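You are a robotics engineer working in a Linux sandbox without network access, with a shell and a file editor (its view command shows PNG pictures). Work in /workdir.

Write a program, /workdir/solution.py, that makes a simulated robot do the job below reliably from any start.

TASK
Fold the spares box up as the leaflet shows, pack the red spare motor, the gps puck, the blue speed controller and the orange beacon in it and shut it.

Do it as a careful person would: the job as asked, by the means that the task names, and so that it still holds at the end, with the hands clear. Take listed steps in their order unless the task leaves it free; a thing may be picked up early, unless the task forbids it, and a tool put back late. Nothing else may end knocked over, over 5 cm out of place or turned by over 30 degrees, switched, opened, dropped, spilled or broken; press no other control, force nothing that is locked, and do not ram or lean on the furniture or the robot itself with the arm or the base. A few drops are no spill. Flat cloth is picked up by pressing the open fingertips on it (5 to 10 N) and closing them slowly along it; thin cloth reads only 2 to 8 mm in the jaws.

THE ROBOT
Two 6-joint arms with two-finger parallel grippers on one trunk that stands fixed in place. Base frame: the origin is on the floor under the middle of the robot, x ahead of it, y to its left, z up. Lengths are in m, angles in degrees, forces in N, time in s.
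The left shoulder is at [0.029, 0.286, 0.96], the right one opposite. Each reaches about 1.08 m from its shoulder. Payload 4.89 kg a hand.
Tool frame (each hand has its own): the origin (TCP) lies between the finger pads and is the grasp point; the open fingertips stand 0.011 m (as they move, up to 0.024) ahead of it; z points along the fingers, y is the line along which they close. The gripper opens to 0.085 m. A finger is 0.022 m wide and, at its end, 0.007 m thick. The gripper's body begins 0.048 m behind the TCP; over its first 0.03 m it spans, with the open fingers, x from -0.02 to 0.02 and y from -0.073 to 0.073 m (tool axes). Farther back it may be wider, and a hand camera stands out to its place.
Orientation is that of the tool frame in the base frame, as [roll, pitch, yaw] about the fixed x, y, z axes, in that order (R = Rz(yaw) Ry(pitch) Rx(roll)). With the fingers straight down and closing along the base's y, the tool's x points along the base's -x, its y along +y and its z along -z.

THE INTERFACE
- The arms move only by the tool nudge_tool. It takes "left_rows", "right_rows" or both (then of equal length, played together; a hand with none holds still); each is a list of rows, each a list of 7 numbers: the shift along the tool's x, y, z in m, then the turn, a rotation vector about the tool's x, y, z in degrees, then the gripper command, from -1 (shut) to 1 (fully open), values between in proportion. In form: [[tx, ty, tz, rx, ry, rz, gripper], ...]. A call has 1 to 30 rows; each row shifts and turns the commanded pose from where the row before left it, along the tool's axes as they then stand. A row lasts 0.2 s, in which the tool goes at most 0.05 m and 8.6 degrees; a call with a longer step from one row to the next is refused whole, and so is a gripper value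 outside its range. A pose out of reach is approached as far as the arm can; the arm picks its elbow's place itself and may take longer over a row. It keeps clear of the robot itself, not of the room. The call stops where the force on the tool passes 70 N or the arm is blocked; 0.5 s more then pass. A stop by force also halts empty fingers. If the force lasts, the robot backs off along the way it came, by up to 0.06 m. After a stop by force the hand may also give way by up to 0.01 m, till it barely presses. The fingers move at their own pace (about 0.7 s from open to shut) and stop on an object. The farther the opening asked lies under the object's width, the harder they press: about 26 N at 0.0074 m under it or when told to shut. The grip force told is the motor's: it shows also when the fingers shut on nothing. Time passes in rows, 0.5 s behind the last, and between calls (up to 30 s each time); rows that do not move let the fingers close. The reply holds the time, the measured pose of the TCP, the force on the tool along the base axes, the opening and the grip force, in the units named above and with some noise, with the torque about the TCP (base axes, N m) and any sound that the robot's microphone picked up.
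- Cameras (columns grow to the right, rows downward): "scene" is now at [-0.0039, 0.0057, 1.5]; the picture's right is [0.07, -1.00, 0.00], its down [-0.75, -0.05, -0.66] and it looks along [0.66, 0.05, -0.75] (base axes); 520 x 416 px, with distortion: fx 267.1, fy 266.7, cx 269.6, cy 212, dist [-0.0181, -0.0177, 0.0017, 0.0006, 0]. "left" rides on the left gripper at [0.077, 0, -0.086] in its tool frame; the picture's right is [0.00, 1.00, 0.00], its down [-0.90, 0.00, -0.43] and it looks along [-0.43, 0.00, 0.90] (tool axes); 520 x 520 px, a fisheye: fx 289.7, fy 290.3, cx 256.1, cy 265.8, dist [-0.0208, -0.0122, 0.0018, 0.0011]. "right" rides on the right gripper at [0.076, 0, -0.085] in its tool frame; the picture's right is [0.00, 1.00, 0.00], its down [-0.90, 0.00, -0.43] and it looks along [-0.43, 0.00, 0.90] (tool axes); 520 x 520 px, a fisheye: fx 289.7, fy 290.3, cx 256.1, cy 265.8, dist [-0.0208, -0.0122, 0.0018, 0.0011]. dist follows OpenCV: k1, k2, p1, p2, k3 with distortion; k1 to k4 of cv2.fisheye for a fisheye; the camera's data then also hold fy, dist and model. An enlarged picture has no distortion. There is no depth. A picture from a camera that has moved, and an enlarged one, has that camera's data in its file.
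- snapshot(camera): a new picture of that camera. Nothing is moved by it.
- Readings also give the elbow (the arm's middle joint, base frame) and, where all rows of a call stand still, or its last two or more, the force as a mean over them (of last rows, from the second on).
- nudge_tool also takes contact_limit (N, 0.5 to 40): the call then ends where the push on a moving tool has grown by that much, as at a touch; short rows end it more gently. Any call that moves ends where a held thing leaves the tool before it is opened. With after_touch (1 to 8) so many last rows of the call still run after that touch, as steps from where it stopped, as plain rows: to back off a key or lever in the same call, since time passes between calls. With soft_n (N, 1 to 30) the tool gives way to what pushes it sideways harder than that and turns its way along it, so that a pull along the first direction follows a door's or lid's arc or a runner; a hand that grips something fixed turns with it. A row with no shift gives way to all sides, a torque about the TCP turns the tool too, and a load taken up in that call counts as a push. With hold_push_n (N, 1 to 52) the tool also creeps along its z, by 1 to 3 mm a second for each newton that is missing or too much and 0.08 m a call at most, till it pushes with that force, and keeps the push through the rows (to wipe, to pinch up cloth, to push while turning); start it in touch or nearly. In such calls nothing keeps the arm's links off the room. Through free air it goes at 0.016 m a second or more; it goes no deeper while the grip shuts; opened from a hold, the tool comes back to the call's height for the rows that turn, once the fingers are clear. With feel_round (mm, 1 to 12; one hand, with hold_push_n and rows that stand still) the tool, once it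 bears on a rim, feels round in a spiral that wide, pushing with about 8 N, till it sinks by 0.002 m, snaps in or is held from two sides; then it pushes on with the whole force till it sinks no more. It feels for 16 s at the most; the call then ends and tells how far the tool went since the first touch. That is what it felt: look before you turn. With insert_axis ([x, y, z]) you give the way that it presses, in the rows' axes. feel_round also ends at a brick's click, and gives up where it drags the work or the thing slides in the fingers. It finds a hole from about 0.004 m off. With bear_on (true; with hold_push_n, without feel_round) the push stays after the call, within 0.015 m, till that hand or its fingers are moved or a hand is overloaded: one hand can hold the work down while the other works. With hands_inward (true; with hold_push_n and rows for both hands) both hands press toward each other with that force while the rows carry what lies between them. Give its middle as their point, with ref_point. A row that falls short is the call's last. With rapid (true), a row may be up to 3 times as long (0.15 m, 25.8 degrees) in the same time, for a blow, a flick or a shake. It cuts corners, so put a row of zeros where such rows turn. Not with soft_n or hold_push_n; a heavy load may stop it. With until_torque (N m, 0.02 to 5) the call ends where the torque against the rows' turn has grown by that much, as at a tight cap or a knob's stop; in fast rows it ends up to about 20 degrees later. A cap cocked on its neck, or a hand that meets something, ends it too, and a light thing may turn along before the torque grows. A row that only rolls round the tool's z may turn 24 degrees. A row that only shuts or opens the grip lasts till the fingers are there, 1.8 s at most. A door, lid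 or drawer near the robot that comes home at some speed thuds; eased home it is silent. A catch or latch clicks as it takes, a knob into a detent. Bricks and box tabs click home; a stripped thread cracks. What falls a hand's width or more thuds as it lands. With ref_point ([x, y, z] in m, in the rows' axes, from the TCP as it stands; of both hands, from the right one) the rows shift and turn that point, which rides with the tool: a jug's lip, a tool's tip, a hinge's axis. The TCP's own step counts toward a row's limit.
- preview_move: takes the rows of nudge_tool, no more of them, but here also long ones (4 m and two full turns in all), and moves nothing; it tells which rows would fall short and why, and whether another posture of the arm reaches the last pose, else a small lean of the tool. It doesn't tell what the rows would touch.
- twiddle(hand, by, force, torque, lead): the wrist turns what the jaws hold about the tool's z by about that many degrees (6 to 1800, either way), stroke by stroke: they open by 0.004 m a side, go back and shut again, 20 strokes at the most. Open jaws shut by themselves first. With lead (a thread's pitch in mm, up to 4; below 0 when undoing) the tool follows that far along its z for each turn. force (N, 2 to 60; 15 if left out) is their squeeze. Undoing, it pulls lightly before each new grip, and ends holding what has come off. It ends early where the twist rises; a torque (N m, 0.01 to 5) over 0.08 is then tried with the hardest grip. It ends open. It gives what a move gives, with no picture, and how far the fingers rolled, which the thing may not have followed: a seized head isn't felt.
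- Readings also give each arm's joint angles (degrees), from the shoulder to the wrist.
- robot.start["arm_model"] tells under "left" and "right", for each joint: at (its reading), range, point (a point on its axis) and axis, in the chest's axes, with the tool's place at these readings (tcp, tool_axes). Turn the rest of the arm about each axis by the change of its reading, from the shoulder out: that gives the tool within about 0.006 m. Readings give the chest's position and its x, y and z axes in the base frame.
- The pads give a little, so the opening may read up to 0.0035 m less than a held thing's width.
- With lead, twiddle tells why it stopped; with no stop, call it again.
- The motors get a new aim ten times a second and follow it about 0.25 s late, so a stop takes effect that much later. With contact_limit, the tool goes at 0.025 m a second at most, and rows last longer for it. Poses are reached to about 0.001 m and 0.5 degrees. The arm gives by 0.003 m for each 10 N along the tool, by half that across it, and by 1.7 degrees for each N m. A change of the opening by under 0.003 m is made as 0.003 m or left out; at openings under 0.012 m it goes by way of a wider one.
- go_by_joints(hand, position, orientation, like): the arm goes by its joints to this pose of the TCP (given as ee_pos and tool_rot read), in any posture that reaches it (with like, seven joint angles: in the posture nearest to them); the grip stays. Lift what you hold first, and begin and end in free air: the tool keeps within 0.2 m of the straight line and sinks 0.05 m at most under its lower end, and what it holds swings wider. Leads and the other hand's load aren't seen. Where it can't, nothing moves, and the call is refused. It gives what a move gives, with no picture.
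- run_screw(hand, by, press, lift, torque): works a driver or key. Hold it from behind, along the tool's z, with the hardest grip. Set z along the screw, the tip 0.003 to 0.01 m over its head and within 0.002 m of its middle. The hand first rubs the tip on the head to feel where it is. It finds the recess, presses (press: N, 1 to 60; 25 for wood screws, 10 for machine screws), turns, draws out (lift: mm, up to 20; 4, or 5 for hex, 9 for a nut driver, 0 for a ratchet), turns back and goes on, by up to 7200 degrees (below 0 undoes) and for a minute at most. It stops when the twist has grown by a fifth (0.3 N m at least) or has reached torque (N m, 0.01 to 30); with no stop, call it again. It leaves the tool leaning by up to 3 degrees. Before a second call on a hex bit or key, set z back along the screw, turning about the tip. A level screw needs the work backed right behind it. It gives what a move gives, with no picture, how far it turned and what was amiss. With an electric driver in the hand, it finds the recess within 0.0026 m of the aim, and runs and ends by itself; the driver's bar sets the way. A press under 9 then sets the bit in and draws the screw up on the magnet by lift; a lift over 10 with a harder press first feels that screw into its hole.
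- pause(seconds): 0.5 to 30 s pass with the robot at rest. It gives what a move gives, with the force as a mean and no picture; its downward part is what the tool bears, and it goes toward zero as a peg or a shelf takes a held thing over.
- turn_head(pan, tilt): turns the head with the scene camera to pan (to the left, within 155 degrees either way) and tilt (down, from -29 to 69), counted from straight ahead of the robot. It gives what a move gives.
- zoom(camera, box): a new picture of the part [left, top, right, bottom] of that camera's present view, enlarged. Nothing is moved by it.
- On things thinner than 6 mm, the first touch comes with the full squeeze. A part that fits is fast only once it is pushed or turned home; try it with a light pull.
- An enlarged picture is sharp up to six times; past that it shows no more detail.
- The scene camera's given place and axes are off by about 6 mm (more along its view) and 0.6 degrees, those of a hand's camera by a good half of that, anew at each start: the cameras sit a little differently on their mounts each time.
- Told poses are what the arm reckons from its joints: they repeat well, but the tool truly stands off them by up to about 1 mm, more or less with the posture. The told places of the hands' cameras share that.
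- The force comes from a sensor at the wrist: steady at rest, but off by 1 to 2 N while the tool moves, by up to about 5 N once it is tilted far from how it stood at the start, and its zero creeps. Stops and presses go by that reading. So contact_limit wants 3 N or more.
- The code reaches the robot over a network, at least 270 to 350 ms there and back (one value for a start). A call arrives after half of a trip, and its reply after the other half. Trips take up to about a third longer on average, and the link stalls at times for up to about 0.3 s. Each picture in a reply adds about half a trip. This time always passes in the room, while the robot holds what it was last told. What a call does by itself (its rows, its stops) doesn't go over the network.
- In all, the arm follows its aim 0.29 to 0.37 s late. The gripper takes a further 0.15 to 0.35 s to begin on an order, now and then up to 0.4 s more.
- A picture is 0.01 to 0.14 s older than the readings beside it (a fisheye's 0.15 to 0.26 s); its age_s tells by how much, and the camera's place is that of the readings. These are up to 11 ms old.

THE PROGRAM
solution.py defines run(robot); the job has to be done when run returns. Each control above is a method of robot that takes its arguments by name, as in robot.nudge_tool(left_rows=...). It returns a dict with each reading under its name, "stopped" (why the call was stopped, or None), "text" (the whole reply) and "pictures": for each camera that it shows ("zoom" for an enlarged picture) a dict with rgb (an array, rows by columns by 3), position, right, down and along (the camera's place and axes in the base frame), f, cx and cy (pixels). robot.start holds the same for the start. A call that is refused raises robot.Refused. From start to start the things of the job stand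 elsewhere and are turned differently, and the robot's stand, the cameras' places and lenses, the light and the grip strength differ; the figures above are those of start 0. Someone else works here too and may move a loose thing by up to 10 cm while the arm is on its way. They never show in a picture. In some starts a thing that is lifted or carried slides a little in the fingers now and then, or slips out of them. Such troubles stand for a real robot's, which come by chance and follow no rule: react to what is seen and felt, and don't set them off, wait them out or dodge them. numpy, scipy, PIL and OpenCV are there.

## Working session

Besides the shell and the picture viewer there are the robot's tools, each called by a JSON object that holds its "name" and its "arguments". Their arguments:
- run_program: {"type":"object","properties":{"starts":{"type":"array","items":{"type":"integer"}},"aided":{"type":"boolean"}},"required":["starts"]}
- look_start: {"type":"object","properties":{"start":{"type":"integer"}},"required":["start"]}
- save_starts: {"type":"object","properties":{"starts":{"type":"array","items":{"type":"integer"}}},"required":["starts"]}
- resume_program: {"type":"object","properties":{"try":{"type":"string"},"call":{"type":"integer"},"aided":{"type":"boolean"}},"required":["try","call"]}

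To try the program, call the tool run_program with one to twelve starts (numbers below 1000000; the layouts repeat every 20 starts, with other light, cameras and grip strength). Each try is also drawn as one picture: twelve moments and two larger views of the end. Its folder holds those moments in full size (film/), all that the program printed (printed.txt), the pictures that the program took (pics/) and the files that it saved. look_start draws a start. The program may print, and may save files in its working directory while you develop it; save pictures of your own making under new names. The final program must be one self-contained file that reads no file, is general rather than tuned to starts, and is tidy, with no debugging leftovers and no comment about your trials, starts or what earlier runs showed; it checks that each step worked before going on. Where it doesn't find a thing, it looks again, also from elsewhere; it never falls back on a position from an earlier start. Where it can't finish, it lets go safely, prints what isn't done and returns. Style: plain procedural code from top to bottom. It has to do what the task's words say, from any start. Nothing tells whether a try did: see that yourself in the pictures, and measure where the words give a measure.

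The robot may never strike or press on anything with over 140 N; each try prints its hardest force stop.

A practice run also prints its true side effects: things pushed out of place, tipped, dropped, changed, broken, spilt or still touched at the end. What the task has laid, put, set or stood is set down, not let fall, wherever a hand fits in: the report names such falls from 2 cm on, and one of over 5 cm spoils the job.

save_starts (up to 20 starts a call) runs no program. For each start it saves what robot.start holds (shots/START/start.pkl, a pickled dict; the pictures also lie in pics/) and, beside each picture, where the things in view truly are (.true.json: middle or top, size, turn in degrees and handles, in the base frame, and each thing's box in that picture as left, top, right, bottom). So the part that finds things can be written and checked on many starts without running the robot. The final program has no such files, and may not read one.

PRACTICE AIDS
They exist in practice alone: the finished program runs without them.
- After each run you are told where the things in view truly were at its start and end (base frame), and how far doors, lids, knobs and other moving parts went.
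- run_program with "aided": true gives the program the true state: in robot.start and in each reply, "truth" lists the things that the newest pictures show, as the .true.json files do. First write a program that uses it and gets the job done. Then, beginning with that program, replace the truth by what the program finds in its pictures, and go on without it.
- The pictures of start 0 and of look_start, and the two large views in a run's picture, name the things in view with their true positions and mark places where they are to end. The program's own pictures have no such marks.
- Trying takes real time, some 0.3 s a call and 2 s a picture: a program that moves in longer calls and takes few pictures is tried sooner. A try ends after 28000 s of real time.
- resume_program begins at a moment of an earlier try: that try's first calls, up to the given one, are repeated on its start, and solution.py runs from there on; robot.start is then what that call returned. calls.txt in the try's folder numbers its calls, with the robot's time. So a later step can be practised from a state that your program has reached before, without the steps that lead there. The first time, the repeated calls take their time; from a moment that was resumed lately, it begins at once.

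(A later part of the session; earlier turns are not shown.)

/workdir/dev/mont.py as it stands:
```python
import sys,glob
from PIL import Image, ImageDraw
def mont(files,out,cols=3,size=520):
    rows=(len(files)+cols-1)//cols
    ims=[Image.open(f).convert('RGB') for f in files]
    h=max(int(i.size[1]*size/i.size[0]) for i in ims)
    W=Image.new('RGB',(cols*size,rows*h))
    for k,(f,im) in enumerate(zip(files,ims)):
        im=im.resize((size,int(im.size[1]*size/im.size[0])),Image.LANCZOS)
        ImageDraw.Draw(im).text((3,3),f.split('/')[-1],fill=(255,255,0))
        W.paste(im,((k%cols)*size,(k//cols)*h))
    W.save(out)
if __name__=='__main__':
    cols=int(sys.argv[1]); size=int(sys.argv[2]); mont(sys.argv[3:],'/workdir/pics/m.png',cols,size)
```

```bash
cd /workdir; cat dev/b.sh; cat src/a_head.py src/c_motion.py
```

```text
cd /workdir; cat src/[a-g]_*.py > final.py; cat final.py dev/wrap.py $1 > solution.py; python3 -m py_compile solution.py; python3 -m pyflakes final.py 2>/dev/null; date; wc -l final.py
"""Fold the spares box as its leaflet shows, pack the four spares in it and shut it.

Lengths are in mm and angles in degrees, except where they go to or come from the robot.
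The box frame has its origin on the table under the middle of the box's floor, Y toward the
lid, X toward the robot and Z up. It is a mirror image when the lid lies to the left.
"""
import cv2
import numpy as np
from scipy.spatial.transform import Rotation

HANDS = ('left', 'right')
SHUT, OPEN = 0.0, 85.0
SHOULDERS = {'left': (60, 420), 'right': (60, -420)}    # where each arm's upright first axis stands
LOW_REACH, HIGH_REACH = 885, 845                        # from there, at the table and well above it
PARKING = {'left': (450, 400), 'right': (450, -400)}


class Trouble(Exception):
    """A step did not work out."""


def unit(degrees):
    return np.array([np.cos(np.radians(degrees)), np.sin(np.radians(degrees))])


def turn(vector):
    """Rotation matrix of a rotation vector in degrees."""
    return cv2.Rodrigues(np.radians(np.array(vector, float)))[0]


def wrap(degrees, period=360):
    return (degrees + period / 2) % period - period / 2


# ---------------------------------------------------------------- the shapes of the things

def mirrored(half):
    return half + [(-x, y) for x, y in reversed(half)]


def panel(parent, crease, away, outline):
    """A flat part that turns about a crease; its rim is sampled for matching with pictures."""
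    corners = np.array(outline, float)
    rim, along = [], []
    for a, b in zip(corners, np.roll(corners, -1, 0)):
        length = np.linalg.norm(b - a)
        n = max(1, round(length / 5))
        rim += [a + (b - a) * (k + 0.5) / n for k in range(n)]
        along += [(b - a) / length] * n
    return {'parent': parent, 'crease': np.array([*crease, 1.5]), 'axis': np.array([away[1], -away[0], 0]),
            'corners': corners, 'rim': np.array(rim), 'along': np.array(along)}


def blank_panels():
    """The cut of the box. Names ending in + lie toward the robot, those in - away from it."""
    tab = [(32, -178.2), (35, -181.2), (65, -181.2), (68, -178.2)]
    parts = {
        'floor': panel(None, (0, 76.6), (0, -1), mirrored([(91.5, -76.6), (91.5, 76.6)])),
        'front': panel('floor', (0, -76.6), (0, -1), mirrored([(91.5, -125.6), (91.5, -76.6)])),
        'top': panel('front', (0, -125.6), (0, -1), mirrored([(88, -132.5), (88, -125.6)])),
        'inner': panel('top', (0, -132.5), (0, -1), mirrored(tab + [(85, -178.2), (88, -132.5)])),
        'back': panel(None, (0, 76.6), (0, 1), mirrored([(89, 76.6), (89, 125.6)])),
        'lid': panel('back', (0, 125.6), (0, 1), mirrored([(87, 125.6), (87, 268.7)])),
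        'flap': panel('lid', (0, 268.7), (0, 1), mirrored([(81, 268.7), (70, 308)]))}
    wing = [(87, 132), (101, 137.8), (113, 151), (122, 166), (127, 178), (127, 245), (87, 261)]
    for sx, a in ((1, '+'), (-1, '-')):
        side = [(91.5, -73.2), (139.5, -73.2), (139.5, 73.2), (91.5, 73.2)]
        parts['side' + a] = panel('floor', (91.5 * sx, 0), (sx, 0), [(sx * x, y) for x, y in side])
        parts['wing' + a] = panel('lid', (87 * sx, 0), (sx, 0), [(sx * x, y) for x, y in wing])
        for sy, b, end in ((-1, 'front ear', 132), (1, 'back ear', 129.2)):
            ear = [(94.7, 73.2), (137.6, 73.2), (137.6, end - 19.3), (127.6, end), (94.7, end)]
            parts[b + a] = panel('side' + a, (0, 73.2 * sy), (0, sy), [(sx * x, sy * y) for x, y in ear])
    return parts


def block(length, width):
    return {'body': panel(None, (0, 0), (1, 0), mirrored([(length / 2, -width / 2), (length / 2, width / 2)]))}


def disc(diameter):
    return {'body': panel(None, (0, 0), (1, 0), [diameter / 2 * unit(a) for a in range(0, 360, 15)])}


# A thing holds its shape and all that is known of its place: x, y, z, yaw and its panels' angles.
BOX = {'name': 'spares box', 'panels': blank_panels(), 'height': 3, 'colour': 'card', 'z': 740.0, 'flip': 1}
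BOX.update({name: 0.0 for name in BOX['panels']})
SPARES = [
    {'name': 'red spare motor', 'panels': disc(28), 'height': 16, 'size': (28, 28), 'colour': 'red'},
    {'name': 'gps puck', 'panels': disc(48), 'height': 15, 'size': (48, 48), 'colour': 'white'},
    {'name': 'blue speed controller', 'panels': block(52, 28), 'height': 15, 'size': (52, 28), 'colour': 'blue'},
    {'name': 'orange beacon', 'panels': block(44, 30), 'height': 18, 'size': (44, 30), 'colour': 'orange'}]
TALLEST_SPARE = 22
TABLE = {}


def axes(thing):
    return turn([0, 0, thing['yaw']]) * [thing.get('flip', 1), 1, 1]


def origin(thing):
    return np.array([thing['x'], thing['y'], thing['z']])


def frames(thing):
    """For each panel the rotation and shift that take its flat outline to the base frame."""
    placed = {None: (axes(thing), origin(thing))}
    for name, part in thing['panels'].items():
        R, p = placed[part['parent']]
        fold = turn(thing.get(name, 0) * part['axis'])
        placed[name] = (R @ fold, p + R @ (part['crease'] - fold @ part['crease']))
    return placed


def surface(thing, key, slide=0):
    """Each panel's corners or rim points in the base frame, on its lower and on its upper face."""
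    placed, out = frames(thing), []
    for name, part in thing['panels'].items():
        R, p = placed[name]
        flat = part[key] + slide * part['along'] if slide else part[key]
        lower = flat @ R[:, :2].T + p
        out.append(np.stack([lower, lower + thing['height'] * R[:, 2]], 1))
    return out


# ---------------------------------------------------------------- moving the hands

# A pose is (place of the TCP, rotation of the tool, opening). AIM holds each hand's commanded pose.
LINK = {'robot': None, 'reply': None, 'heard': ''}
AIM = {}


def call(control, **arguments):
    robot = LINK['robot']
    try:
        reply = getattr(robot, control)(**arguments)
    except robot.Refused as refusal:
        raise Trouble(f'{control} was refused: {refusal}')
    if 'left_ee_pos' in reply:
        LINK['reply'] = reply
    LINK['heard'] += ''.join(line for line in reply['text'].splitlines() if line.startswith('heard'))
    return reply


def measured(hand):
    reply = LINK['reply']
    return (1000 * np.array(reply[hand + '_ee_pos'], float),
            Rotation.from_euler('xyz', reply[hand + '_tool_rot'], degrees=True).as_matrix())


def opening(hand):
    return 1000 * LINK['reply'][hand + '_gripper_width']


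def force(hand):
    """The force on a hand, in the box's axes."""
    reply = LINK['reply']
    return np.array(reply.get(hand + '_mean force', reply[hand + '_contact_force']), float) @ axes(BOX)


def finger_length(width):
    """How far the fingertips stand ahead of the TCP at that opening."""
    return np.sqrt(57.1 ** 2 - (width / 2 - 5.5) ** 2) - 33


def upright(camera):
    """Fingers straight down, with the camera toward that azimuth."""
    c, s = unit(camera)
    return np.array([[c, s, 0], [s, -c, 0], [0, 0, -1.0]])


def leaning(toward, tilt, camera):
    """Like upright, with the gripper's body leaning toward an azimuth."""
    return turn([*(tilt * unit(toward + 90)), 0]) @ upright(camera)


def on_table(x, y, height, camera, width):
    """The upright pose whose fingertips are that high over a place of the table."""
    return np.array([x, y, BOX['z'] + height + finger_length(width)]), upright(camera), width


def at(point, R, spot=(0, 0, 0), width=SHUT):
    """The pose that puts a spot of the fingertips (tool axes, from their middle) on a box-frame point."""
    tcp = np.array(point, float) - R @ (np.array(spot, float) + [0, 0, finger_length(width)])
    return origin(BOX) + axes(BOX) @ tcp, axes(BOX) @ R * [1, BOX['flip'], 1], width


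def shifted(hand, by, width=None):
    place, R, now = AIM[hand]
    return place + axes(BOX) @ np.array(by, float), R, now if width is None else width


def tip_height(hand):
    place, R = measured(hand)
    return place[2] + R[2, 2] * finger_length(AIM[hand][2]) - BOX['z']


def between(a, b, t):
    return a[0] + (b[0] - a[0]) * t, a[1] @ turn(t * twist(a, b)), b[2]


def twist(a, b):
    return Rotation.from_matrix(a[1].T @ b[1]).as_rotvec(degrees=True)


def distance(a, b):
    return np.linalg.norm(b[0] - a[0]) + 5 * np.linalg.norm(twist(a, b))


def rows(start, path):
    return [[*(a[1].T @ (b[0] - a[0]) / 1000).tolist(), *twist(a, b).tolist(), float(2 * b[2] / OPEN - 1)]
            for a, b in zip([start] + path, path)]


def nearest_on(path, place):
    poses = [between(a, b, np.clip((place - a[0]) @ (b[0] - a[0]) / max(np.sum((b[0] - a[0]) ** 2), 1e-9), 0, 1))
             for a, b in zip(path, path[1:])]
    return min(poses, key=lambda pose: np.linalg.norm(pose[0] - place))


def move(ways, step=40.0, angle=8.0, still=0, **options):
    """Moves hands together, each to a pose or through a list of poses. True if a touch ended it."""
    ways = {hand: [way] if isinstance(way, tuple) else way for hand, way in ways.items()}
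    paths, last = {hand: [] for hand in ways}, {hand: AIM[hand] for hand in ways}
    for k in range(max(map(len, ways.values()))):
        goals = {hand: way[min(k, len(way) - 1)] for hand, way in ways.items()}
        n = max(1, int(np.ceil(max(max(np.linalg.norm(goals[h][0] - last[h][0]) / step,
                                       np.linalg.norm(twist(last[h], goals[h])) / angle) for h in ways) - 1e-6)))
        for hand in ways:
            paths[hand] += [between(last[hand], goals[hand], i / n) for i in range(1, n + 1)]
        last = goals
    paths = {hand: path + path[-1:] * still for hand, path in paths.items()}
    for first in range(0, len(next(iter(paths.values()))), 30):
        parts = {hand: path[first:first + 30] for hand, path in paths.items()}
        reply = call('nudge_tool', **{hand + '_rows': rows(AIM[hand], parts[hand]) for hand in ways}, **options)
        if reply['stopped'] and 'as was asked' in reply['stopped']:
            for hand in ways:
                AIM[hand] = nearest_on([AIM[hand]] + parts[hand], measured(hand)[0])
            return True
        stop = reply['stopped'] or ('a pose was out of reach' if 'out of reach' in reply['text'] else '')
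        if not stop:
            AIM.update({hand: parts[hand][-1] for hand in ways})
            continue
        take_stock()
        # Open fingers that spring back from a press look to the robot as if they had lost something.
        if 'left the tool' in stop and any(f'({h} hand)' in stop and AIM[h][2] > SHUT for h in HANDS):
            done = first + np.argmin(sum(np.array([distance(p, AIM[h]) for p in parts[h]]) for h in ways))
            return move({hand: paths[hand][done:] for hand in ways}, step, angle, **options)
        raise Trouble(stop.split(';')[0])
    return False


def rest(hand, rows_long=3):
    move({hand: AIM[hand]}, still=rows_long - 1)


def lean_and_roll(hand, R):
    """Splits an orientation into its lean and its camera's azimuth, counted within the wrist's range."""
    axis = np.cross([0, 0, -1], R[:, 2])
    lean = axis * np.degrees(np.arctan2(np.linalg.norm(axis), -R[2, 2])) / max(np.linalg.norm(axis), 1e-9)
    x = turn(-lean) @ R[:, 0]
    middle = 155 if hand == 'left' else -155
    return np.array([*lean, middle + wrap(np.degrees(np.arctan2(x[1], x[0])) - middle)])


def swing(hand, a, b):
    """The way from one pose to another that keeps the wrist off its limit."""
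    start, end = lean_and_roll(hand, a[1]), lean_and_roll(hand, b[1])
    n = int(max(np.linalg.norm(b[0] - a[0]) / 48, np.linalg.norm(end - start) / 8.3)) + 1
    way = []
    for t in np.arange(1, n + 1) / n:
        v = start + (end - start) * t
        way.append((a[0] + (b[0] - a[0]) * t, turn(v[:3]) @ upright(v[3]), b[2]))
    return way


def raised(pose, height):
    return np.array([*pose[0][:2], max(pose[0][2], BOX['z'] + height)]), pose[1], pose[2]


def overhead(hand, pose, height):
    """The pose raised to that height, and drawn in if the arm would not reach it up there."""
    place, R, width = raised(pose, height)
    out = np.append(place[:2] - SHOULDERS[hand], 0)
    return place - out * max(0, 1 - HIGH_REACH / np.linalg.norm(out)), R, width


def travel(goals, height, still=0):
    """Takes hands up to that height of the TCP, across, and down to their goals."""
    ups = {hand: overhead(hand, AIM[hand], height) for hand in goals}
    across = {hand: swing(hand, ups[hand], overhead(hand, goal, height)) for hand, goal in goals.items()}
    n = max(map(len, across.values()))
    move({hand: [ups[hand]] + way + way[-1:] * (n - len(way)) + [goals[hand]] for hand, way in across.items()},
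         step=49, angle=8.5, still=still)


def take_stock():
    """Forgets what presses and stops have done to the commanded poses."""
    for hand in HANDS:
        AIM[hand] = (*measured(hand), AIM[hand][2])


def parking():
    return {hand: on_table(*PARKING[hand], 240, 180, SHUT) for hand in HANDS}


def stand_aside():
    travel(parking(), 260)
    take_stock()


def low_edge(R):
    """The lowest spot of leaning fingertips."""
    return -11 * np.sign(round(R[2, 0], 3)), 0, 0


def hold_down(hand, newtons):
    """Lowers a hand that hovers just over the card, and leaves it bearing on it."""
    if not move({hand: shifted(hand, (0, 0, -17))}, step=2, contact_limit=4):
        raise Trouble('the holding hand met nothing')
    fingers = AIM[hand][1][:, 2] @ axes(BOX)
    push = np.array([0, 0, -0.8 * newtons])
    move({hand: shifted(hand, 0.2 * push + 0.23 * (push @ fingers) * fingers)}, step=4)
    move({hand: AIM[hand]}, still=3, hold_push_n=newtons, bear_on=True, insert_axis=(-AIM[hand][1][2]).tolist())


def touch_down(hand, depth):
    """Lowers a hand till it touches, by that much at most; returns the fingertips' height."""
    if not move({hand: shifted(hand, (0, 0, -depth))}, step=2, contact_limit=3):
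        raise Trouble('the fingers met nothing below them')
    return tip_height(hand)


def push_until(hand, direction, newtons, zero):
    """Shifts a hand that way till it pushes so hard; returns how far it went."""
    total = 0
    for _ in range(6):
        missing = newtons + (force(hand) - zero) @ direction
        if abs(missing) < 2:
            return total
        shift = np.clip(missing / 3.3, -3, 3)
        move({hand: shifted(hand, shift * np.array(direction))}, still=3)
        total += shift
    raise Trouble('the card did not stand against the finger')
```

```bash
cd /workdir; sh dev/b.sh; cp final.py solution.py; cp final.py dev/final_v2.py; cat src/f_fold.py src/g_main.py
```

```text
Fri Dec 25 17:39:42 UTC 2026
1386 final.py
# ---------------------------------------------------------------- folding

SIDES = {1: '+', -1: '-'}
EARS = {-1: 'front ear', 1: 'back ear'}


def slant(angle):
    return np.array([0, *unit(angle)])


def hover(x, y, R, width):
    """The pose from which a holding hand comes down on the card at that point."""
    return at((x, y, 12), R, low_edge(R), width)


def meet_edge(hand, pose_at, length, direction, newtons):
    """Sets a fingertip on the table and against an edge; returns its height and its distance from the crease."""
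    rest(hand)
    zero = force(hand)
    table = touch_down(hand, 13)
    move({hand: pose_at(0, length - 1, table)}, step=3, still=3)
    return table, length - 1 - push_until(hand, direction, newtons, zero)


def fold_flap(name, hand, azimuth, length, middle, camera, peak, holder, hold_pose, height):
    """Lifts a panel by friction on its edge, bends it to the peak angle and holds it there to set."""
    outward = np.array([*unit(azimuth), 0])
    leading = (-11 * np.sign(np.cos(np.radians(azimuth - camera))), 0, 0)

    def pose_at(angle, r, z=1.5, off=0.0):
        c, s = unit(angle)
        return at(np.array([*middle, z + r * s - off * c]) + outward * (r * c + off * s), upright(camera), leading)

    approach({holder: hold_pose, hand: pose_at(0, length + 6, 8)}, height)
    hold_down(holder, 42)
    if BOX[name] < 8:
        table, r = meet_edge(hand, pose_at, length, -outward, 13)
    else:
        table, r = 3, length - 4
    lift = [pose_at(a, r, table) for a in (4, 9, 15, 22, 30, 38, 46)]
    over = [pose_at(a, length - 8, off=1.5) for a in np.linspace(70, peak, 10)]
    move({hand: lift + [pose_at(54, r - 1.5), pose_at(62, r - 2.5, off=1)] + over})
    call('pause', seconds=7)
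    move({hand: [pose_at(a, length - 6, off=1.5) for a in np.linspace(peak, 45, 7)] + [pose_at(40, length + 15)]})
    BOX[name] = 0.56 * peak


def fold_side(sx):
    hand, holder = (ROLE['front'], ROLE['rear'])[::sx]
    azimuth, peak = 90 - 90 * sx, 152 if BOX['side' + SIDES[sx]] < 60 else 160
    hold = hover(-40 * sx, 0, leaning(azimuth + 180, 30, 0), OPEN)
    fold_flap('side' + SIDES[sx], hand, azimuth, 48, (91.5 * sx, 0), 0, peak, holder, hold, 110)


def fold_ears(sy):
    """Sweeps the ears at one end of the standing sides inward, while the other hand holds the box."""
    hand, holder = (ROLE['rear'], ROLE['front'])[::sy]
    ears, peak = {sx: EARS[sy] + a for sx, a in SIDES.items()}, 155
    sides = [sx for sx in ears if BOX[ears[sx]] < 70] or list(ears)

    def pose_at(sx, angle):
        """The finger pushes low and then rises, or the side would tip in and the ear dig into the floor."""
        c, s = unit(angle)
        off = 1.5 + max(11 * abs(c) + 6.5 * abs(s), 7.5 * abs(c) + 13 * abs(s))
        height, tilt = np.interp(angle, (35, 120), (9, 24)), np.interp(angle, (70, 120), (9, 0))
        point = sx * (91.5 - 38 * s + off * c), sy * (73.2 + 38 * c + off * s), height
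        return at(point, leaning(90 - 90 * sx, tilt, 0))

    hold = hover(0, -115 * sy, leaning(-90 * sy, 15, -90 * sy), OPEN)
    approach({holder: hold, hand: raised(pose_at(sides[0], -40), 110)}, 110)
    hold_down(holder, 35)
    for sx in sides:
        travel({hand: pose_at(sx, -40)}, 100)
        move({hand: [pose_at(sx, a) for a in np.linspace(-25, peak, 19)]}, step=12)
        call('pause', seconds=4)
        move({hand: [pose_at(sx, a) for a in np.linspace(peak, 120, 3)] + [raised(pose_at(sx, 70), 52)]}, step=20)
        BOX[ears[sx]] = 88.0


def fold_front():
    """Raises the front wall and rolls the inner wall over the ears; let go, both spring halfway back."""
    hand, holder = ROLE['front'], ROLE['rear']

    def pose_at(angle, r, z, tilt=0):
        return at(np.array([0, -76.6, z]) + r * slant(180 - angle), leaning(-90, tilt, -90), (-11, 0, 0))

    approach({holder: hover(0, 28, leaning(90, 25, 90), OPEN), hand: pose_at(0, 110, 8)}, 110)
    hold_down(holder, 40)
    table, r = meet_edge(hand, pose_at, 102, np.array([0, 1, 0]), 12) if BOX['front'] < 8 else (3, 92)
    arc = [(a, r, 0) for a in (2, 4, 7, 10, 14, 18, 23, 28)]
    arc += [(34, r, -4), (40, r, -8), (45, r - 1, -12), (50, r - 3, -15), (56, r - 7, -15), (62, r - 11, -10),
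            (67, 87, -9), (72, 87, -8), (78, 87, -6), (84, 87, -5), (90, 87, -2), (96, 87, 0), (101, 86, 0),
            (107, 85, 0)]
    move({hand: [pose_at(a, r, table, tilt) for a, r, tilt in arc]})
    for y, z in ((-40, 73), (-31, 60), (-27, 50), (-25, 40), (-24, 30), (-26, 24)):
        move({hand: at((0, y, z), upright(-90), (-11, 0, 0))}, step=6, still=1)
    call('pause', seconds=2)
    move({hand: at((0, -26, 90), upright(-90), (-11, 0, 0))}, step=8)
    BOX.update(front=52.0, top=56.0, inner=19.0, **{'side' + a: 87.0 for a in '+-'})


def tuck_inner_wall():
    """Takes the half-folded wall between the fingers, stands it up and squeezes the inner wall down."""
    hand, holder, start = ROLE['front'], ROLE['rear'], min(BOX['front'], 85)

    def pose_at(angle, r, tilt, width=36, off=0):
        """The outer finger backs the wall while the other one bears on the inner wall."""
        point = np.array([0, -76.6, 1.5]) + r * slant(180 - angle) + (1.5 + off) * slant(270 - angle)
        return at(point, leaning(-90, tilt, 0), (0, width / 2, 0), width)

    approach({holder: hover(0, 115, leaning(90, 15, 90), OPEN), hand: pose_at(start, 100, 95 - start, off=6)}, 150)
    hold_down(holder, 30)
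    move({hand: [pose_at(start, r, 95 - start, off=6) for r in (75, 42)]}, step=8, still=1)
    move({hand: [pose_at(a, 42, tilt) for a, tilt in np.linspace((start, 95 - start), (89, 20), 8)]}, still=1)
    for r, tilt in ((36, 12), (28, 4), (20, 0), (12, 0), (4.5, 0)):
        move({hand: pose_at(89.5, r, tilt)}, step=3, angle=3, still=1)
    try:
        for width in (31, 26, 21, 16):
            move({hand: pose_at(89.5, 4.5, 0, width)}, still=2)
        move({hand: at((0, -73.2, 6.5), upright(0))}, still=5)
    finally:
        move({hand: shifted(hand, (0, 0, 0), 44)}, still=4)
    move({hand: shifted(hand, (0, 0, 75))}, step=15)
    BOX.update(front=90.0, top=88.0, inner=91.0)
    BOX.update({name + a: 90.0 for name in ('side', 'front ear') for a in '+-'})


def tabs_are_home():
    return LINK['heard'].count('click') >= 2


def press_tabs():
    """Presses on the double wall, in its middle and then over each tab, till both tabs have clicked."""
    hand = ROLE['front']
    for x in (0, 50, -50):
        approach({hand: at((x, -73, 62), upright(-90))}, 110)
        touch_down(hand, 16)
        move({hand: shifted(hand, (0, 0, -9))}, step=2, still=2)
        if tabs_are_home():
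            return


def fold_back():
    """Holds the back wall on the table and swings the tray up about its crease."""
    hand, holder = ROLE['front'], ROLE['rear']

    def pose_at(angle, r):
        c, s = unit(angle)
        return at((0, 76.6 - r * c + 6.5 * s, 1.5 + r * s + 6.5 * c), leaning(-90, 10 - angle / 9, -90), (-11, 0, 0))

    approach({holder: hover(0, 108, leaning(90, 40, 90), SHUT), hand: pose_at(0, 165)}, 110)
    hold_down(holder, 30)
    rest(hand)
    zero = force(hand)
    move({hand: pose_at(0, 154)}, step=3, still=3)
    r = 154 - push_until(hand, np.array([0, 1, 0]), 11, zero)
    move({hand: [pose_at(a, r) for a in (2, 5, 9, 14, 20, 26, 32, 38, 44, 50, 56, 62, 68, 74, 79, 84, 88)]})
    call('pause', seconds=5)
    move({hand: [pose_at(a, r) for a in (82, 75, 68, 60, 54)]}, still=2)
    move({hand: [pose_at(54, r + 10), pose_at(54, r + 40)]}, still=2)
    BOX['floor'] = 39.0


def fold_wing(sx):
    hand, holder = (ROLE['front'], ROLE['rear'])[::sx]
    x, tilt = (-33, 35) if sx > 0 else (65, 30)
    azimuth = 90 - 90 * sx
    hold = hover(x, 205, leaning(azimuth + 180, tilt, 0), 55)
    fold_flap('wing' + SIDES[sx], hand, azimuth, 40, (87 * sx, 211), 0, 172, holder, hold, 190)


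def fold_lid_flap():
    """The flap is bent only a little past square, since its spring is what keeps the lid shut."""
    hold = hover(0, 140, leaning(-90, 10, -90), 55)
    fold_flap('flap', ROLE['rear'], 90, 39.3, (0, 268.7), 90, 100, ROLE['front'], hold, 190)


def lower_tray():
    """Lifts the lid by its flap, which lets the tilted tray down onto the table."""
    hand, bend = ROLE['rear'], BOX['flap'] + 2

    def pose_at(angle, out, width):
        point = np.array([0, 76.6, 1.5]) + 192.1 * slant(angle) + out * slant(angle + bend)
        return at(point, leaning(90, 90 - angle - bend, 0), width=width)

    approach({hand: pose_at(0, 50, 28), ROLE['front']: at((0, -200, 200), upright(-90))}, 190)
    move({hand: pose_at(0, 17, 28)}, step=20)
    try:
        move({hand: pose_at(0, 17, SHUT)}, still=5)
        move({hand: [pose_at(a, 17, SHUT) for a in (4, 8, 12, 16, 20, 25, 30, 35, 40, 44, 48)]})
    finally:
        move({hand: shifted(hand, (0, 0, 0), 28)}, still=4)
    move({hand: pose_at(48, 70, 28)}, step=20)
    BOX.update(back=BOX['floor'] + 2, floor=0.0)


def shut_lid():
    """One hand raises the lid while the other steadies the box; that one then tucks the flap in."""
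    front, rear = ROLE['front'], ROLE['rear']
    width, hinge = 46, np.array([0, 80.5, 50.3])

    def behind_lid(back, lid, r, tilt):
        off = 1.5 + 11 * abs(np.sin(np.radians(tilt + back + lid)))
        point = np.array([0, 76.6, 1.5]) + 49 * slant(back) + r * slant(back + lid) + off * slant(back + lid - 90)
        return at(point, leaning(90, tilt, 90))

    def astride(gape, bend, gap_over_lid=0):
        """One finger on the flap and the other over the lid."""
        c, s = unit(bend)
        tilt = np.degrees(np.arcsin((23 * s - 1.5 * c + 1.5 + gap_over_lid) / width)) - gape
        point = hinge + 143 * slant(180 - gape) + 23 * slant(180 - gape + bend) + 1.5 * slant(90 - gape + bend)
        return at(point, leaning(-90, tilt, 0), (0, width / 2, 0), width)

    def on_lid(gape, tilt, from_edge=24):
        point = hinge + (143 - from_edge) * slant(180 - gape) + 1.5 * slant(90 - gape)
        return at(point, leaning(-90, tilt, 0), (0, -width / 2, 0), width)

    def behind_wall(y, z):
        return at((0, y, z), leaning(90, 10, 90), (-11, 0, 0))

    approach({front: at((0, -77.5, 62), leaning(-90, 40, -90), (-4, 0, 0)),
              rear: at((0, 290, 70), leaning(90, 45, 90))}, 270)
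    touch_down(front, 18)
    move({front: shifted(front, (0, 0, -2.5))}, step=3, still=1)
    # The hand leans well back from the lid, whose edge would otherwise catch in the fingers' links.
    rise = [(25, 0, 118, 45), (35, 0, 118, 45), (45, 0, 118, 45), (55, 0, 117, 45), (65, 0, 110, 42), (75, 0, 99, 35),
            (85, 0, 87, 28), (88, 3, 83, 25), (89, 9, 80, 22), (90, 16, 77, 20), (90, 24, 75, 22), (90, 32, 73, 24),
            (90, 40, 72, 26), (90, 46, 72, 30), (90, 52, 72, 34), (90, 57, 72, 38), (90, 62, 72, 40), (90, 66, 72, 40)]
    move({rear: [behind_lid(*stage) for stage in rise]}, step=25, still=1)
    move({front: [shifted(front, by) for by in ((0, -12, 8), (0, -50, 25), (0, -60, 80))]})
    move({front: swing(front, AIM[front], on_lid(42, 0, 5))}, step=49, angle=8.5)
    move({front: [on_lid(29, -3, 20), astride(25, 42), astride(22, 42)]}, step=8, still=2)
    backing = [behind_wall(y, z) for y, z in ((96, 90), (94, 40), (87, 40), (81.5, 40))]
    move({rear: [shifted(rear, (0, 12, 16))] + backing}, step=20, still=2)
    bends = ((50, 0), (58, 0), (66, 1), (74, 2), (82, 3), (90, 3), (98, 3))
    move({front: [astride(22, bend, over) for bend, over in bends]}, angle=5)
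    for bend in (106, 113, 120):
        move({front: astride(22, bend, 3)}, step=8, angle=5, still=2)
        zero = force(front)
        move({front: [astride(gape, bend, over) for gape, over in ((20, 3), (18, 3), (16, 3), (14, 2), (12, 0))]},
             still=2)
        if (force(front) - zero)[2] < 6:
            break
    move({front: [on_lid(12, 19, 38), on_lid(12, 20, 30), on_lid(11, 18)]}, angle=5, still=2)
    move({front: [on_lid(8, 12), on_lid(5, 8), on_lid(2, 5), on_lid(0, 5), on_lid(-0.7, 5)]}, angle=5)
    call('pause', seconds=8)
    blocked = (measured(front)[0] - AIM[front][0])[2] > 6
    move({front: [shifted(front, (0, 0, z)) for z in (3, 6, 10, 20, 40)]})
    move({rear: [shifted(rear, (0, y, 0)) for y in (3, 6, 10, 20, 40)]})
    BOX.update(back=88.0, lid=92.0, flap=88.0)
    if blocked:
        raise Trouble('the lid did not go all the way down')


# ---------------------------------------------------------------- packing

SLOTS = {'red spare motor': (38, 35), 'gps puck': (-28, 30),
         'blue speed controller': (38, -24), 'orange beacon': (-28, -28)}


def is_packed(spare):
    """Whether the spare lies on the box's floor, clear of where the lid's wings and flap come down."""
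    x, y = local(BOX, surface(spare, 'corners')[0][:, 0]).T
    return np.abs(x).max() < 78 and y.min() > -59 and y.max() < 70


def free_slot(spare, camera, width):
    """The spare's own place in the box, or else the nearest one that has room for it and the fingers."""
    depth = max(spare['size']) if width < np.mean(spare['size']) else min(spare['size'])
    grid = plan_grid((0, 3), (58 - width / 2, 58 - depth / 2), 2, 0).reshape(-1, 3)
    spots = (origin(BOX) + grid @ axes(BOX).T)[:, :2]
    room = np.minimum(room_for_gripper(spots, camera, width + 12, 3, zones_but(spare)),
                      gap(spots, zones_but(spare)) - radius(spare))
    return spots[np.argmax(20 * np.minimum(room, 2) - np.linalg.norm(grid[:, :2] - SLOTS[spare['name']], axis=1))]


def pack(spare):
    hand, zones = hand_for(origin(spare))[0], OPEN_BOX + zones_but(spare)
    camera, width = pick_up(spare, hand, zones, 230)
    over_box = BOX['yaw'] + 90
    over_box += 180 * (abs(wrap(over_box - (90 if hand == 'left' else -90))) > 90)
    carry(spare, hand, width, (camera, over_box), free_slot(spare, over_box, width), zones)


def look_into_box():
    """Finds every spare, in the box or on the table."""
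    stand_back(215)
    pictures = [box_picture(), hand_picture(ROLE['front'])]
    locate(pictures)
    outside = []
    for spare in SPARES:
        spare['z'] = BOX['z'] + BOX['height']
        if not find_spare(spare, pictures[1:], origin(BOX), (90, 75)):
            spare['z'] = BOX['z']
            outside.append(spare)
    if outside:
        find_spares(outside)


# ---------------------------------------------------------------- the job

def insist(what, limits, action, *arguments):
    """Does a step, again if need be, till the named panels are seen to stand between their limits."""
    for attempt in range(4):
        try:
            if attempt and BOX['back'] < 8:
                make_room()
            action(*arguments)
        except Trouble as trouble:
            print(f'While trying to {what}: {trouble}.')
        try:
            survey(list(limits))
            if all(low <= BOX[name] <= high for name, (low, high) in limits.items()):
                return
        except Trouble as trouble:
            print(f'While checking: {trouble}.')
        print(f'It did not work to {what}.')
    raise Trouble(f'could not {what}')


def get_ready():
    for _ in range(4):
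        try:
            find_box()
            feel_table()
            calibrate()
            make_room()
            calibrate()
            return
        except Trouble as trouble:
            print(f'While laying the box ready: {trouble}.')
    raise Trouble('could not lay the box ready')


def fold_tray():
    for sx, a in SIDES.items():
        limits = {'side' + a: (76, 100), 'front ear' + a: (-30, 30), 'back ear' + a: (-30, 30)}
        insist('fold a side up', limits, fold_side, sx)
    for sy, ear in EARS.items():
        limits = {'side+': (60, 100), 'side-': (60, 100), ear + '+': (70, 120), ear + '-': (70, 120)}
        insist(f'turn the {ear}s in', limits, fold_ears, sy)
    insist('fold the front wall', {'front': (40, 100), 'top': (25, 100)}, fold_front)
    for _ in range(3):
        insist('tuck the inner wall in', {'front': (80, 100)}, tuck_inner_wall)
        insist('press the tabs home', {'front': (80, 100)}, press_tabs)
        if tabs_are_home():
            return
    print('The front wall stands, but its tabs were not heard to click home.')


def fold_lid():
    tilted = {'floor': (25, 60)}
    insist('crease the back wall', tilted, fold_back)
    for sx in (-1, 1):
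        insist('fold a wing up', {**tilted, 'wing' + SIDES[sx]: (91, 130)}, fold_wing, sx)
    insist("fold the lid's flap", {**tilted, 'flap': (42, 72)}, fold_lid_flap)
    insist('set the tray down', {'floor': (-4, 4), 'back': (25, 60)}, lower_tray)


def pack_spares():
    for _ in range(16):
        try:
            look_into_box()
            waiting = [spare for spare in SPARES if not is_packed(spare)]
            if not waiting:
                return
            pack(waiting[0])
        except Trouble as trouble:
            print(f'While packing: {trouble}.')
        set_down()
    raise Trouble('could not pack all spares')


def shut_box():
    insist('shut the lid', {'back': (82, 98), 'lid': (88, 100)}, shut_lid)


def run(robot):
    LINK.update(robot=robot, reply=robot.start)
    AIM.update({hand: (*measured(hand), min(opening(hand), OPEN)) for hand in HANDS})
    stages = [('lay the box ready', get_ready), ('fold the tray', fold_tray), ('fold the lid', fold_lid),
              ('pack the spares', pack_spares), ('shut the box', shut_box)]
    try:
        while stages:
            stages[0][1]()
            stages.pop(0)
    except Trouble as trouble:
        print(f'Stopped: {trouble}. Not done: {", ".join(name for name, _ in stages)}.')
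    try:
        set_down()
        stand_aside()
    except Trouble as trouble:
        print(f'While drawing back: {trouble}.')
```

```bash
cd /workdir; cat runs/046_start115/printed.txt; sed -n 70,100p runs/046_start115/calls.txt | cut -c1-220; python3 dev/mont.py 3 520 runs/046_start115/pics/118_zoom.png runs/046_start115/pics/119_left.png runs/046_start115/pics/120_right.png runs/046_start115/pics/145_zoom.png runs/046_start115/pics/146_left.png runs/046_start115/pics/147_right.png
```

```text
It did not work to fold a side up.
While packing: the grip missed the orange beacon.
While trying to shut the lid: stopped in row 15 (left hand): the force on the tool passed its limit at 70 N (the readings are from after the stop).
It did not work to shut the lid.
70 119.1 s nudge_tool
71 119.5 s zoom
72 120.0 s zoom
73 124.8 s nudge_tool
74 125.1 s snapshot
75 125.6 s snapshot
76 129.8 s nudge_tool
77 130.1 s snapshot
78 130.8 s snapshot
79 131.3 s zoom
80 135.6 s nudge_tool
81 135.9 s zoom
82 137.7 s nudge_tool
83 140.1 s nudge_tool
84 141.9 s nudge_tool
85 143.7 s nudge_tool
86 145.3 s nudge_tool
87 147.7 s nudge_tool
88 150.8 s nudge_tool
89 152.7 s nudge_tool
90 157.5 s nudge_tool
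91 165.3 s pause
92 168.0 s nudge_tool
93 173.0 s nudge_tool
94 173.3 s zoom
95 173.8 s snapshot
96 174.3 s snapshot
97 179.1 s nudge_tool
98 179.4 s zoom
99 182.1 s nudge_tool
100 182.5 s zoom
```

View /workdir/pics/m.png

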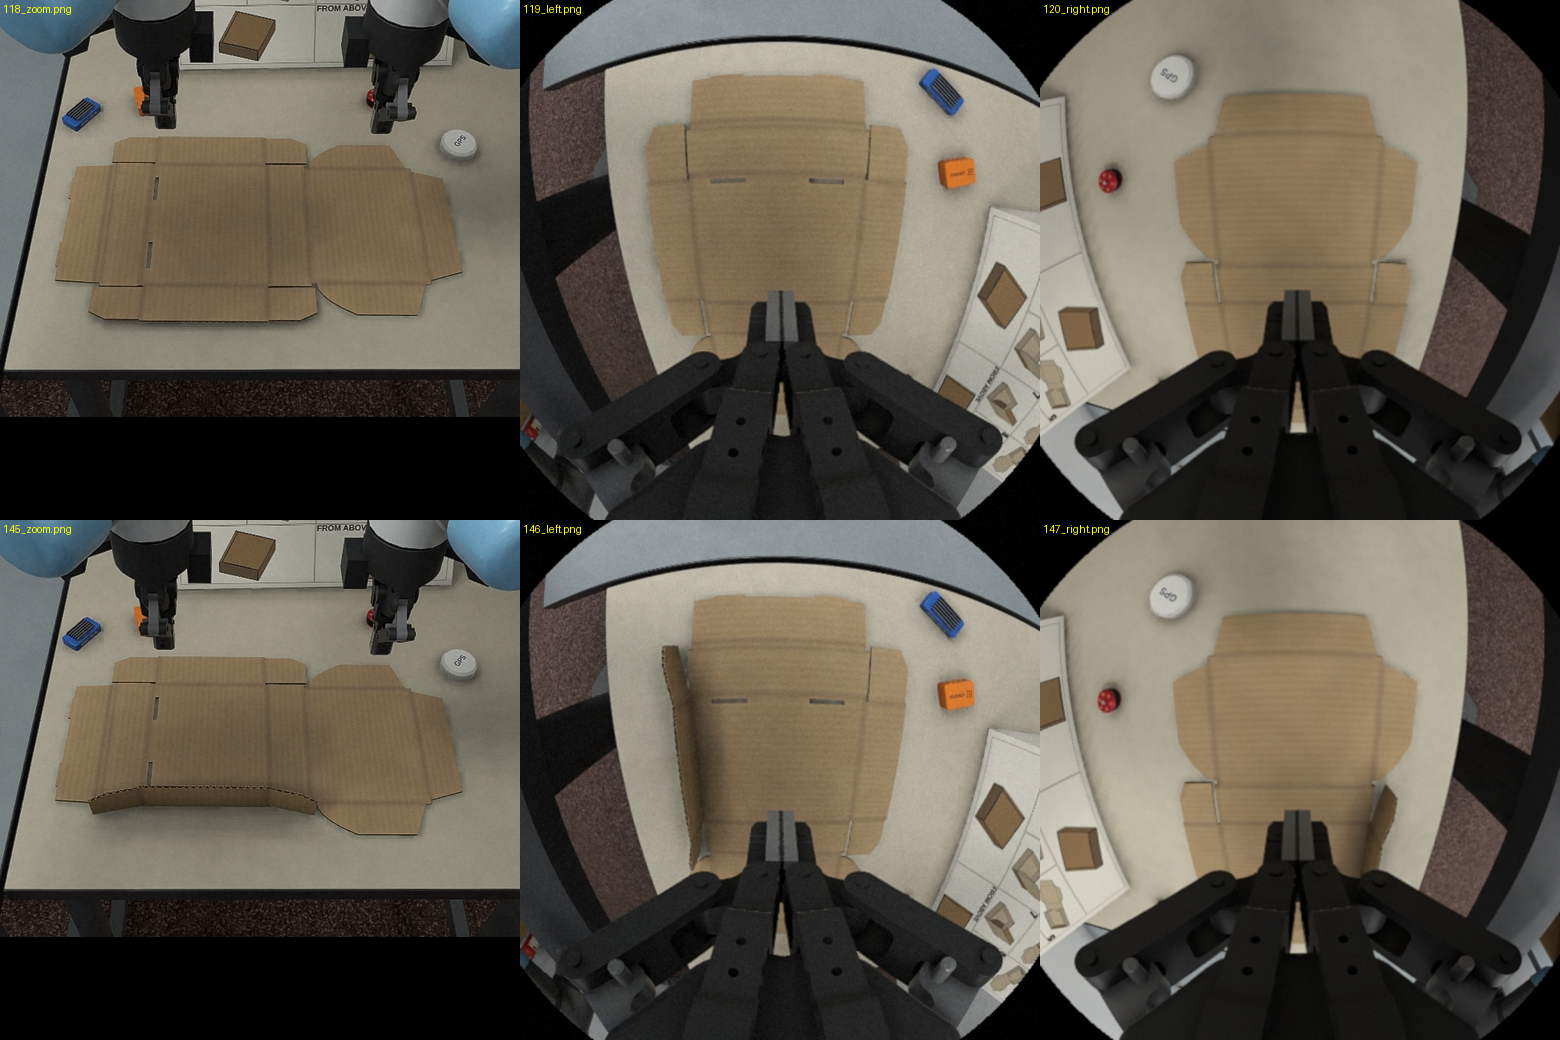

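```bash
cd /workdir; cat src/d_look.py; cat dev/t14.py
```

```text
# ---------------------------------------------------------------- keeping track of the box

ROLE = {}       # which hand works at the box's 'front' and which at its 'rear'
PLACE = {'x': 10, 'y': 10, 'yaw': 3}


def head_picture(middle, half):
    """An enlarged picture of the head camera that spans about twice half round that point."""
    whole = LINK['scene']
    u, v = project(whole, np.array(middle, float))
    w = half * whole['f'] / np.linalg.norm(middle - eye(whole)[0])
    high, wide = whole['hue'].shape[:2]
    box = [max(0, u - w), max(0, v - 0.8 * w), min(wide, u + w), min(high, v + 0.8 * w)]
    return prepare(call('zoom', camera='scene', box=[float(b) for b in box])['pictures']['zoom'], 'scene')


def hand_picture(hand):
    return prepare(call('snapshot', camera=hand)['pictures'][hand], hand, measured(hand)[1])


def box_picture():
    return head_picture(origin(BOX) + axes(BOX) @ [0, 65, 30], 320)


def table_picture():
    return head_picture(np.array([*TABLE['middle'], BOX['z']]), 490)


def locate(pictures):
    """Brings the box's place up to date, searching more widely if it is not where it was."""
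    before = dict(BOX)
    if fit(BOX, pictures, PLACE)[1] > 0.55:
        return
    for picture in (pictures[0], None):
        BOX.update(before)
        picture = picture or table_picture()
        search(BOX, picture, origin(BOX), (150, 150), BOX['yaw'] + np.arange(-45, 46, 3), 4)
        if fit(BOX, [picture], PLACE)[1] > 0.4:
            return
    BOX.update(before)
    raise Trouble('the box is not to be seen')


def sweep(name, angles, pictures):
    """Sets a panel to the angle that suits the pictures best; if many do, to the one nearest its own."""
    expected, scores = BOX[name], []
    # The print on the lid would pass for edges.
    edges = [cut_edges(picture) * (name not in ('back', 'lid')) for picture in pictures]
    for angle in angles:
        BOX[name], score = float(angle), -0.15 * abs(angle - expected)
        rim = surface(BOX, 'rim')[list(BOX['panels']).index(name)]
        for picture, edge in zip(pictures, edges):
            value, valid = tone(picture, 'card')
            score += np.sum(silhouette(BOX, picture) * valid * (2 * value - 1))
            score += 5 * np.sum(sample(edge, project(picture, rim)))
        scores.append(score)
    BOX[name] = float(angles[np.argmax(scores)])


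def box_height():
    return max(points[..., 2].max() for points in surface(BOX, 'corners')) - BOX['z']


def stand_back(height):
    """Lifts both hands off the work, to where their cameras see the box from above."""
    travel({ROLE['front']: at((0, -40, height), upright(-90)), ROLE['rear']: at((0, 190, height), upright(90))},
           height + 24, still=2)
    take_stock()


def survey(names):
    """Looks from three sides; measures the box's place and the angles of the named panels."""
    stand_back(185 if BOX['back'] < 8 else 215 if BOX['lid'] < 8 else 260)
    pictures = [box_picture()] + [hand_picture(hand) for hand in HANDS]
    locate(pictures)
    for name in names:
        sweep(name, np.arange(-20 if 'ear' in name else 0, 131, 4), pictures)
    return fit(BOX, pictures, {**PLACE, **{name: 4 for name in names}}, reaches=(5, 3, 2))[1]


def approach(goals, height):
    """Travels to poses at the box, and makes sure on the way that it has not been moved."""
    travel({hand: raised(goal, height) for hand, goal in goals.items()}, height)
    before = dict(BOX)
    locate([box_picture()])
    if np.linalg.norm(origin(BOX) - origin(before)) > 4 or abs(BOX['yaw'] - before['yaw']) > 2:
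        raise Trouble('the box has been moved')
    BOX.update(before)
    move(goals, step=30)


def find_box():
    """Finds the flat box, turning the head if need be."""
    stand_aside()
    for pan in (0, 30, -30):
        call('turn_head', pan=pan, tilt=50)
        LINK['scene'] = prepare(call('snapshot', camera='scene')['pictures']['scene'], 'scene')
        TABLE.clear()
        TABLE.update(middle=560 * unit(pan), half=(170, 260))
        picture = table_picture()
        BOX.update(x=TABLE['middle'][0], y=TABLE['middle'][1], yaw=0.0)
        search(BOX, picture, TABLE['middle'], (250, 300), np.arange(0, 360, 5), 6)
        if fit(BOX, [picture], {**PLACE, 'z': 20}, reaches=(20, 12, 8, 5, 4))[1] > 0.6:
            break
    else:
        raise Trouble('the flat box is not to be seen')
    BOX['flip'] = -1 if axes(BOX)[1, 1] > 0 else 1
    ROLE['front'], ROLE['rear'] = HANDS[::BOX['flip']]


def feel_table():
    """Measures the table's height by a touch on the flat box."""
    hand = ROLE['front']
    travel({hand: at((0, 0, 40), upright(0))}, 150)
    locate([box_picture()])
    move({hand: at((0, 0, 30), upright(0))})
    BOX['z'] += touch_down(hand, 60) - BOX['height']
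    for spare in SPARES:
        spare['z'] = BOX['z']


def calibrate():
    """Learns how the three cameras sit, from views of the flat box with the hands turned two ways."""
    travel({ROLE['front']: at((-30, -65, 180), upright(0)), ROLE['rear']: at((-30, 195, 180), upright(0))},
           200, still=3)
    pictures = [hand_picture(hand) for hand in HANDS]
    stand_back(185)
    pictures += [hand_picture(hand) for hand in HANDS] + [box_picture()]
    search(BOX, pictures[0], origin(BOX), (40, 40), [BOX['yaw']], 3)
    fit(BOX, pictures, PLACE, cameras=True, reaches=(20, 14, 10, 8, 8, 8))
    # The arms' own errors differ with their posture, so the last word goes to the views used from here on.
    if fit(BOX, pictures[2:], {}, cameras=True, reaches=(6, 4, 3, 2))[1] < 0.7:
        for mount in MOUNTS.values():
            mount[:] = 0
        raise Trouble('the views of the box do not agree')


"""replay calibrations and surveys offline with the current vision"""
__name__='x'
exec(open('/workdir/dev/t6.py').read())
def err(T):
    M=names_(); Fr=frames(BOX); D=[]
    for nm,t in M.items():
        if t in T and nm in ('front','back','side+','side-'):
            part=BOX['panels'][nm]; R,p=Fr[part['parent']]; D.append((R@part['crease']+p-1000*np.array(T[t]['pivot']))@axes(BOX))
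    return np.abs(np.array(D)[:,:2]).max() if D else -1
for run in sys.argv[1:]:
    out=run[:3]+'/'+run[9:]
    for k in MOUNTS: MOUNTS[k][:]=0
    for l in open('/workdir/runs/'+run+'/log.txt'):
        if 'CALIB' not in l and 'SURVEY' not in l: continue
        n=int(l.split()[0][1:]); keep={k:v.copy() for k,v in MOUNTS.items()}; S=state(run,n)
        for k in MOUNTS: MOUNTS[k][:]=keep[k]
        if 'CALIB' in l:
            P=[load(S['files'][k]) for k in range(n-6,n+1) if k in S['files']][-5:]
            search(BOX, P[0], origin(BOX), (40, 40), [BOX['yaw']], 3)
            fit(BOX, P, PLACE, cameras=True, reaches=(20, 14, 10, 8, 8, 8))
            q=fit(BOX, P[2:], {}, cameras=True, reaches=(6, 4, 3, 2))[1]
            out+=' | C q%.2f e%.1f'%(q,err(S['truth'])); continue
        names=eval(re.search(r'SURVEY (\[.*?\])',l).group(1)); P=[load(S['files'][k]) for k in (n-2,n-1,n)]
        if BOX['front']>80: BOX['front']=90.
        locate(P)
        for name in names: sweep(name,np.arange(-20 if 'ear' in name else 0,131,4),P)
        q=fit(BOX, P, {**PLACE, **{name: 4 for name in names}}, reaches=(5, 3, 2))[1]
        M=names_(); out+=' | '+' '.join('%.0f/%s'%(BOX[k],'%.0f'%t if (t:=S['truth'].get(M.get(k),{}).get('now')) is not None else '') for k in names)+' q%.0f e%.1f'%(100*q,err(S['truth']))
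        B=dict(BOX); locate(P[:1]); out+=' h%.1f'%np.linalg.norm(origin(BOX)-origin(B))
    print(out,flush=True)
```

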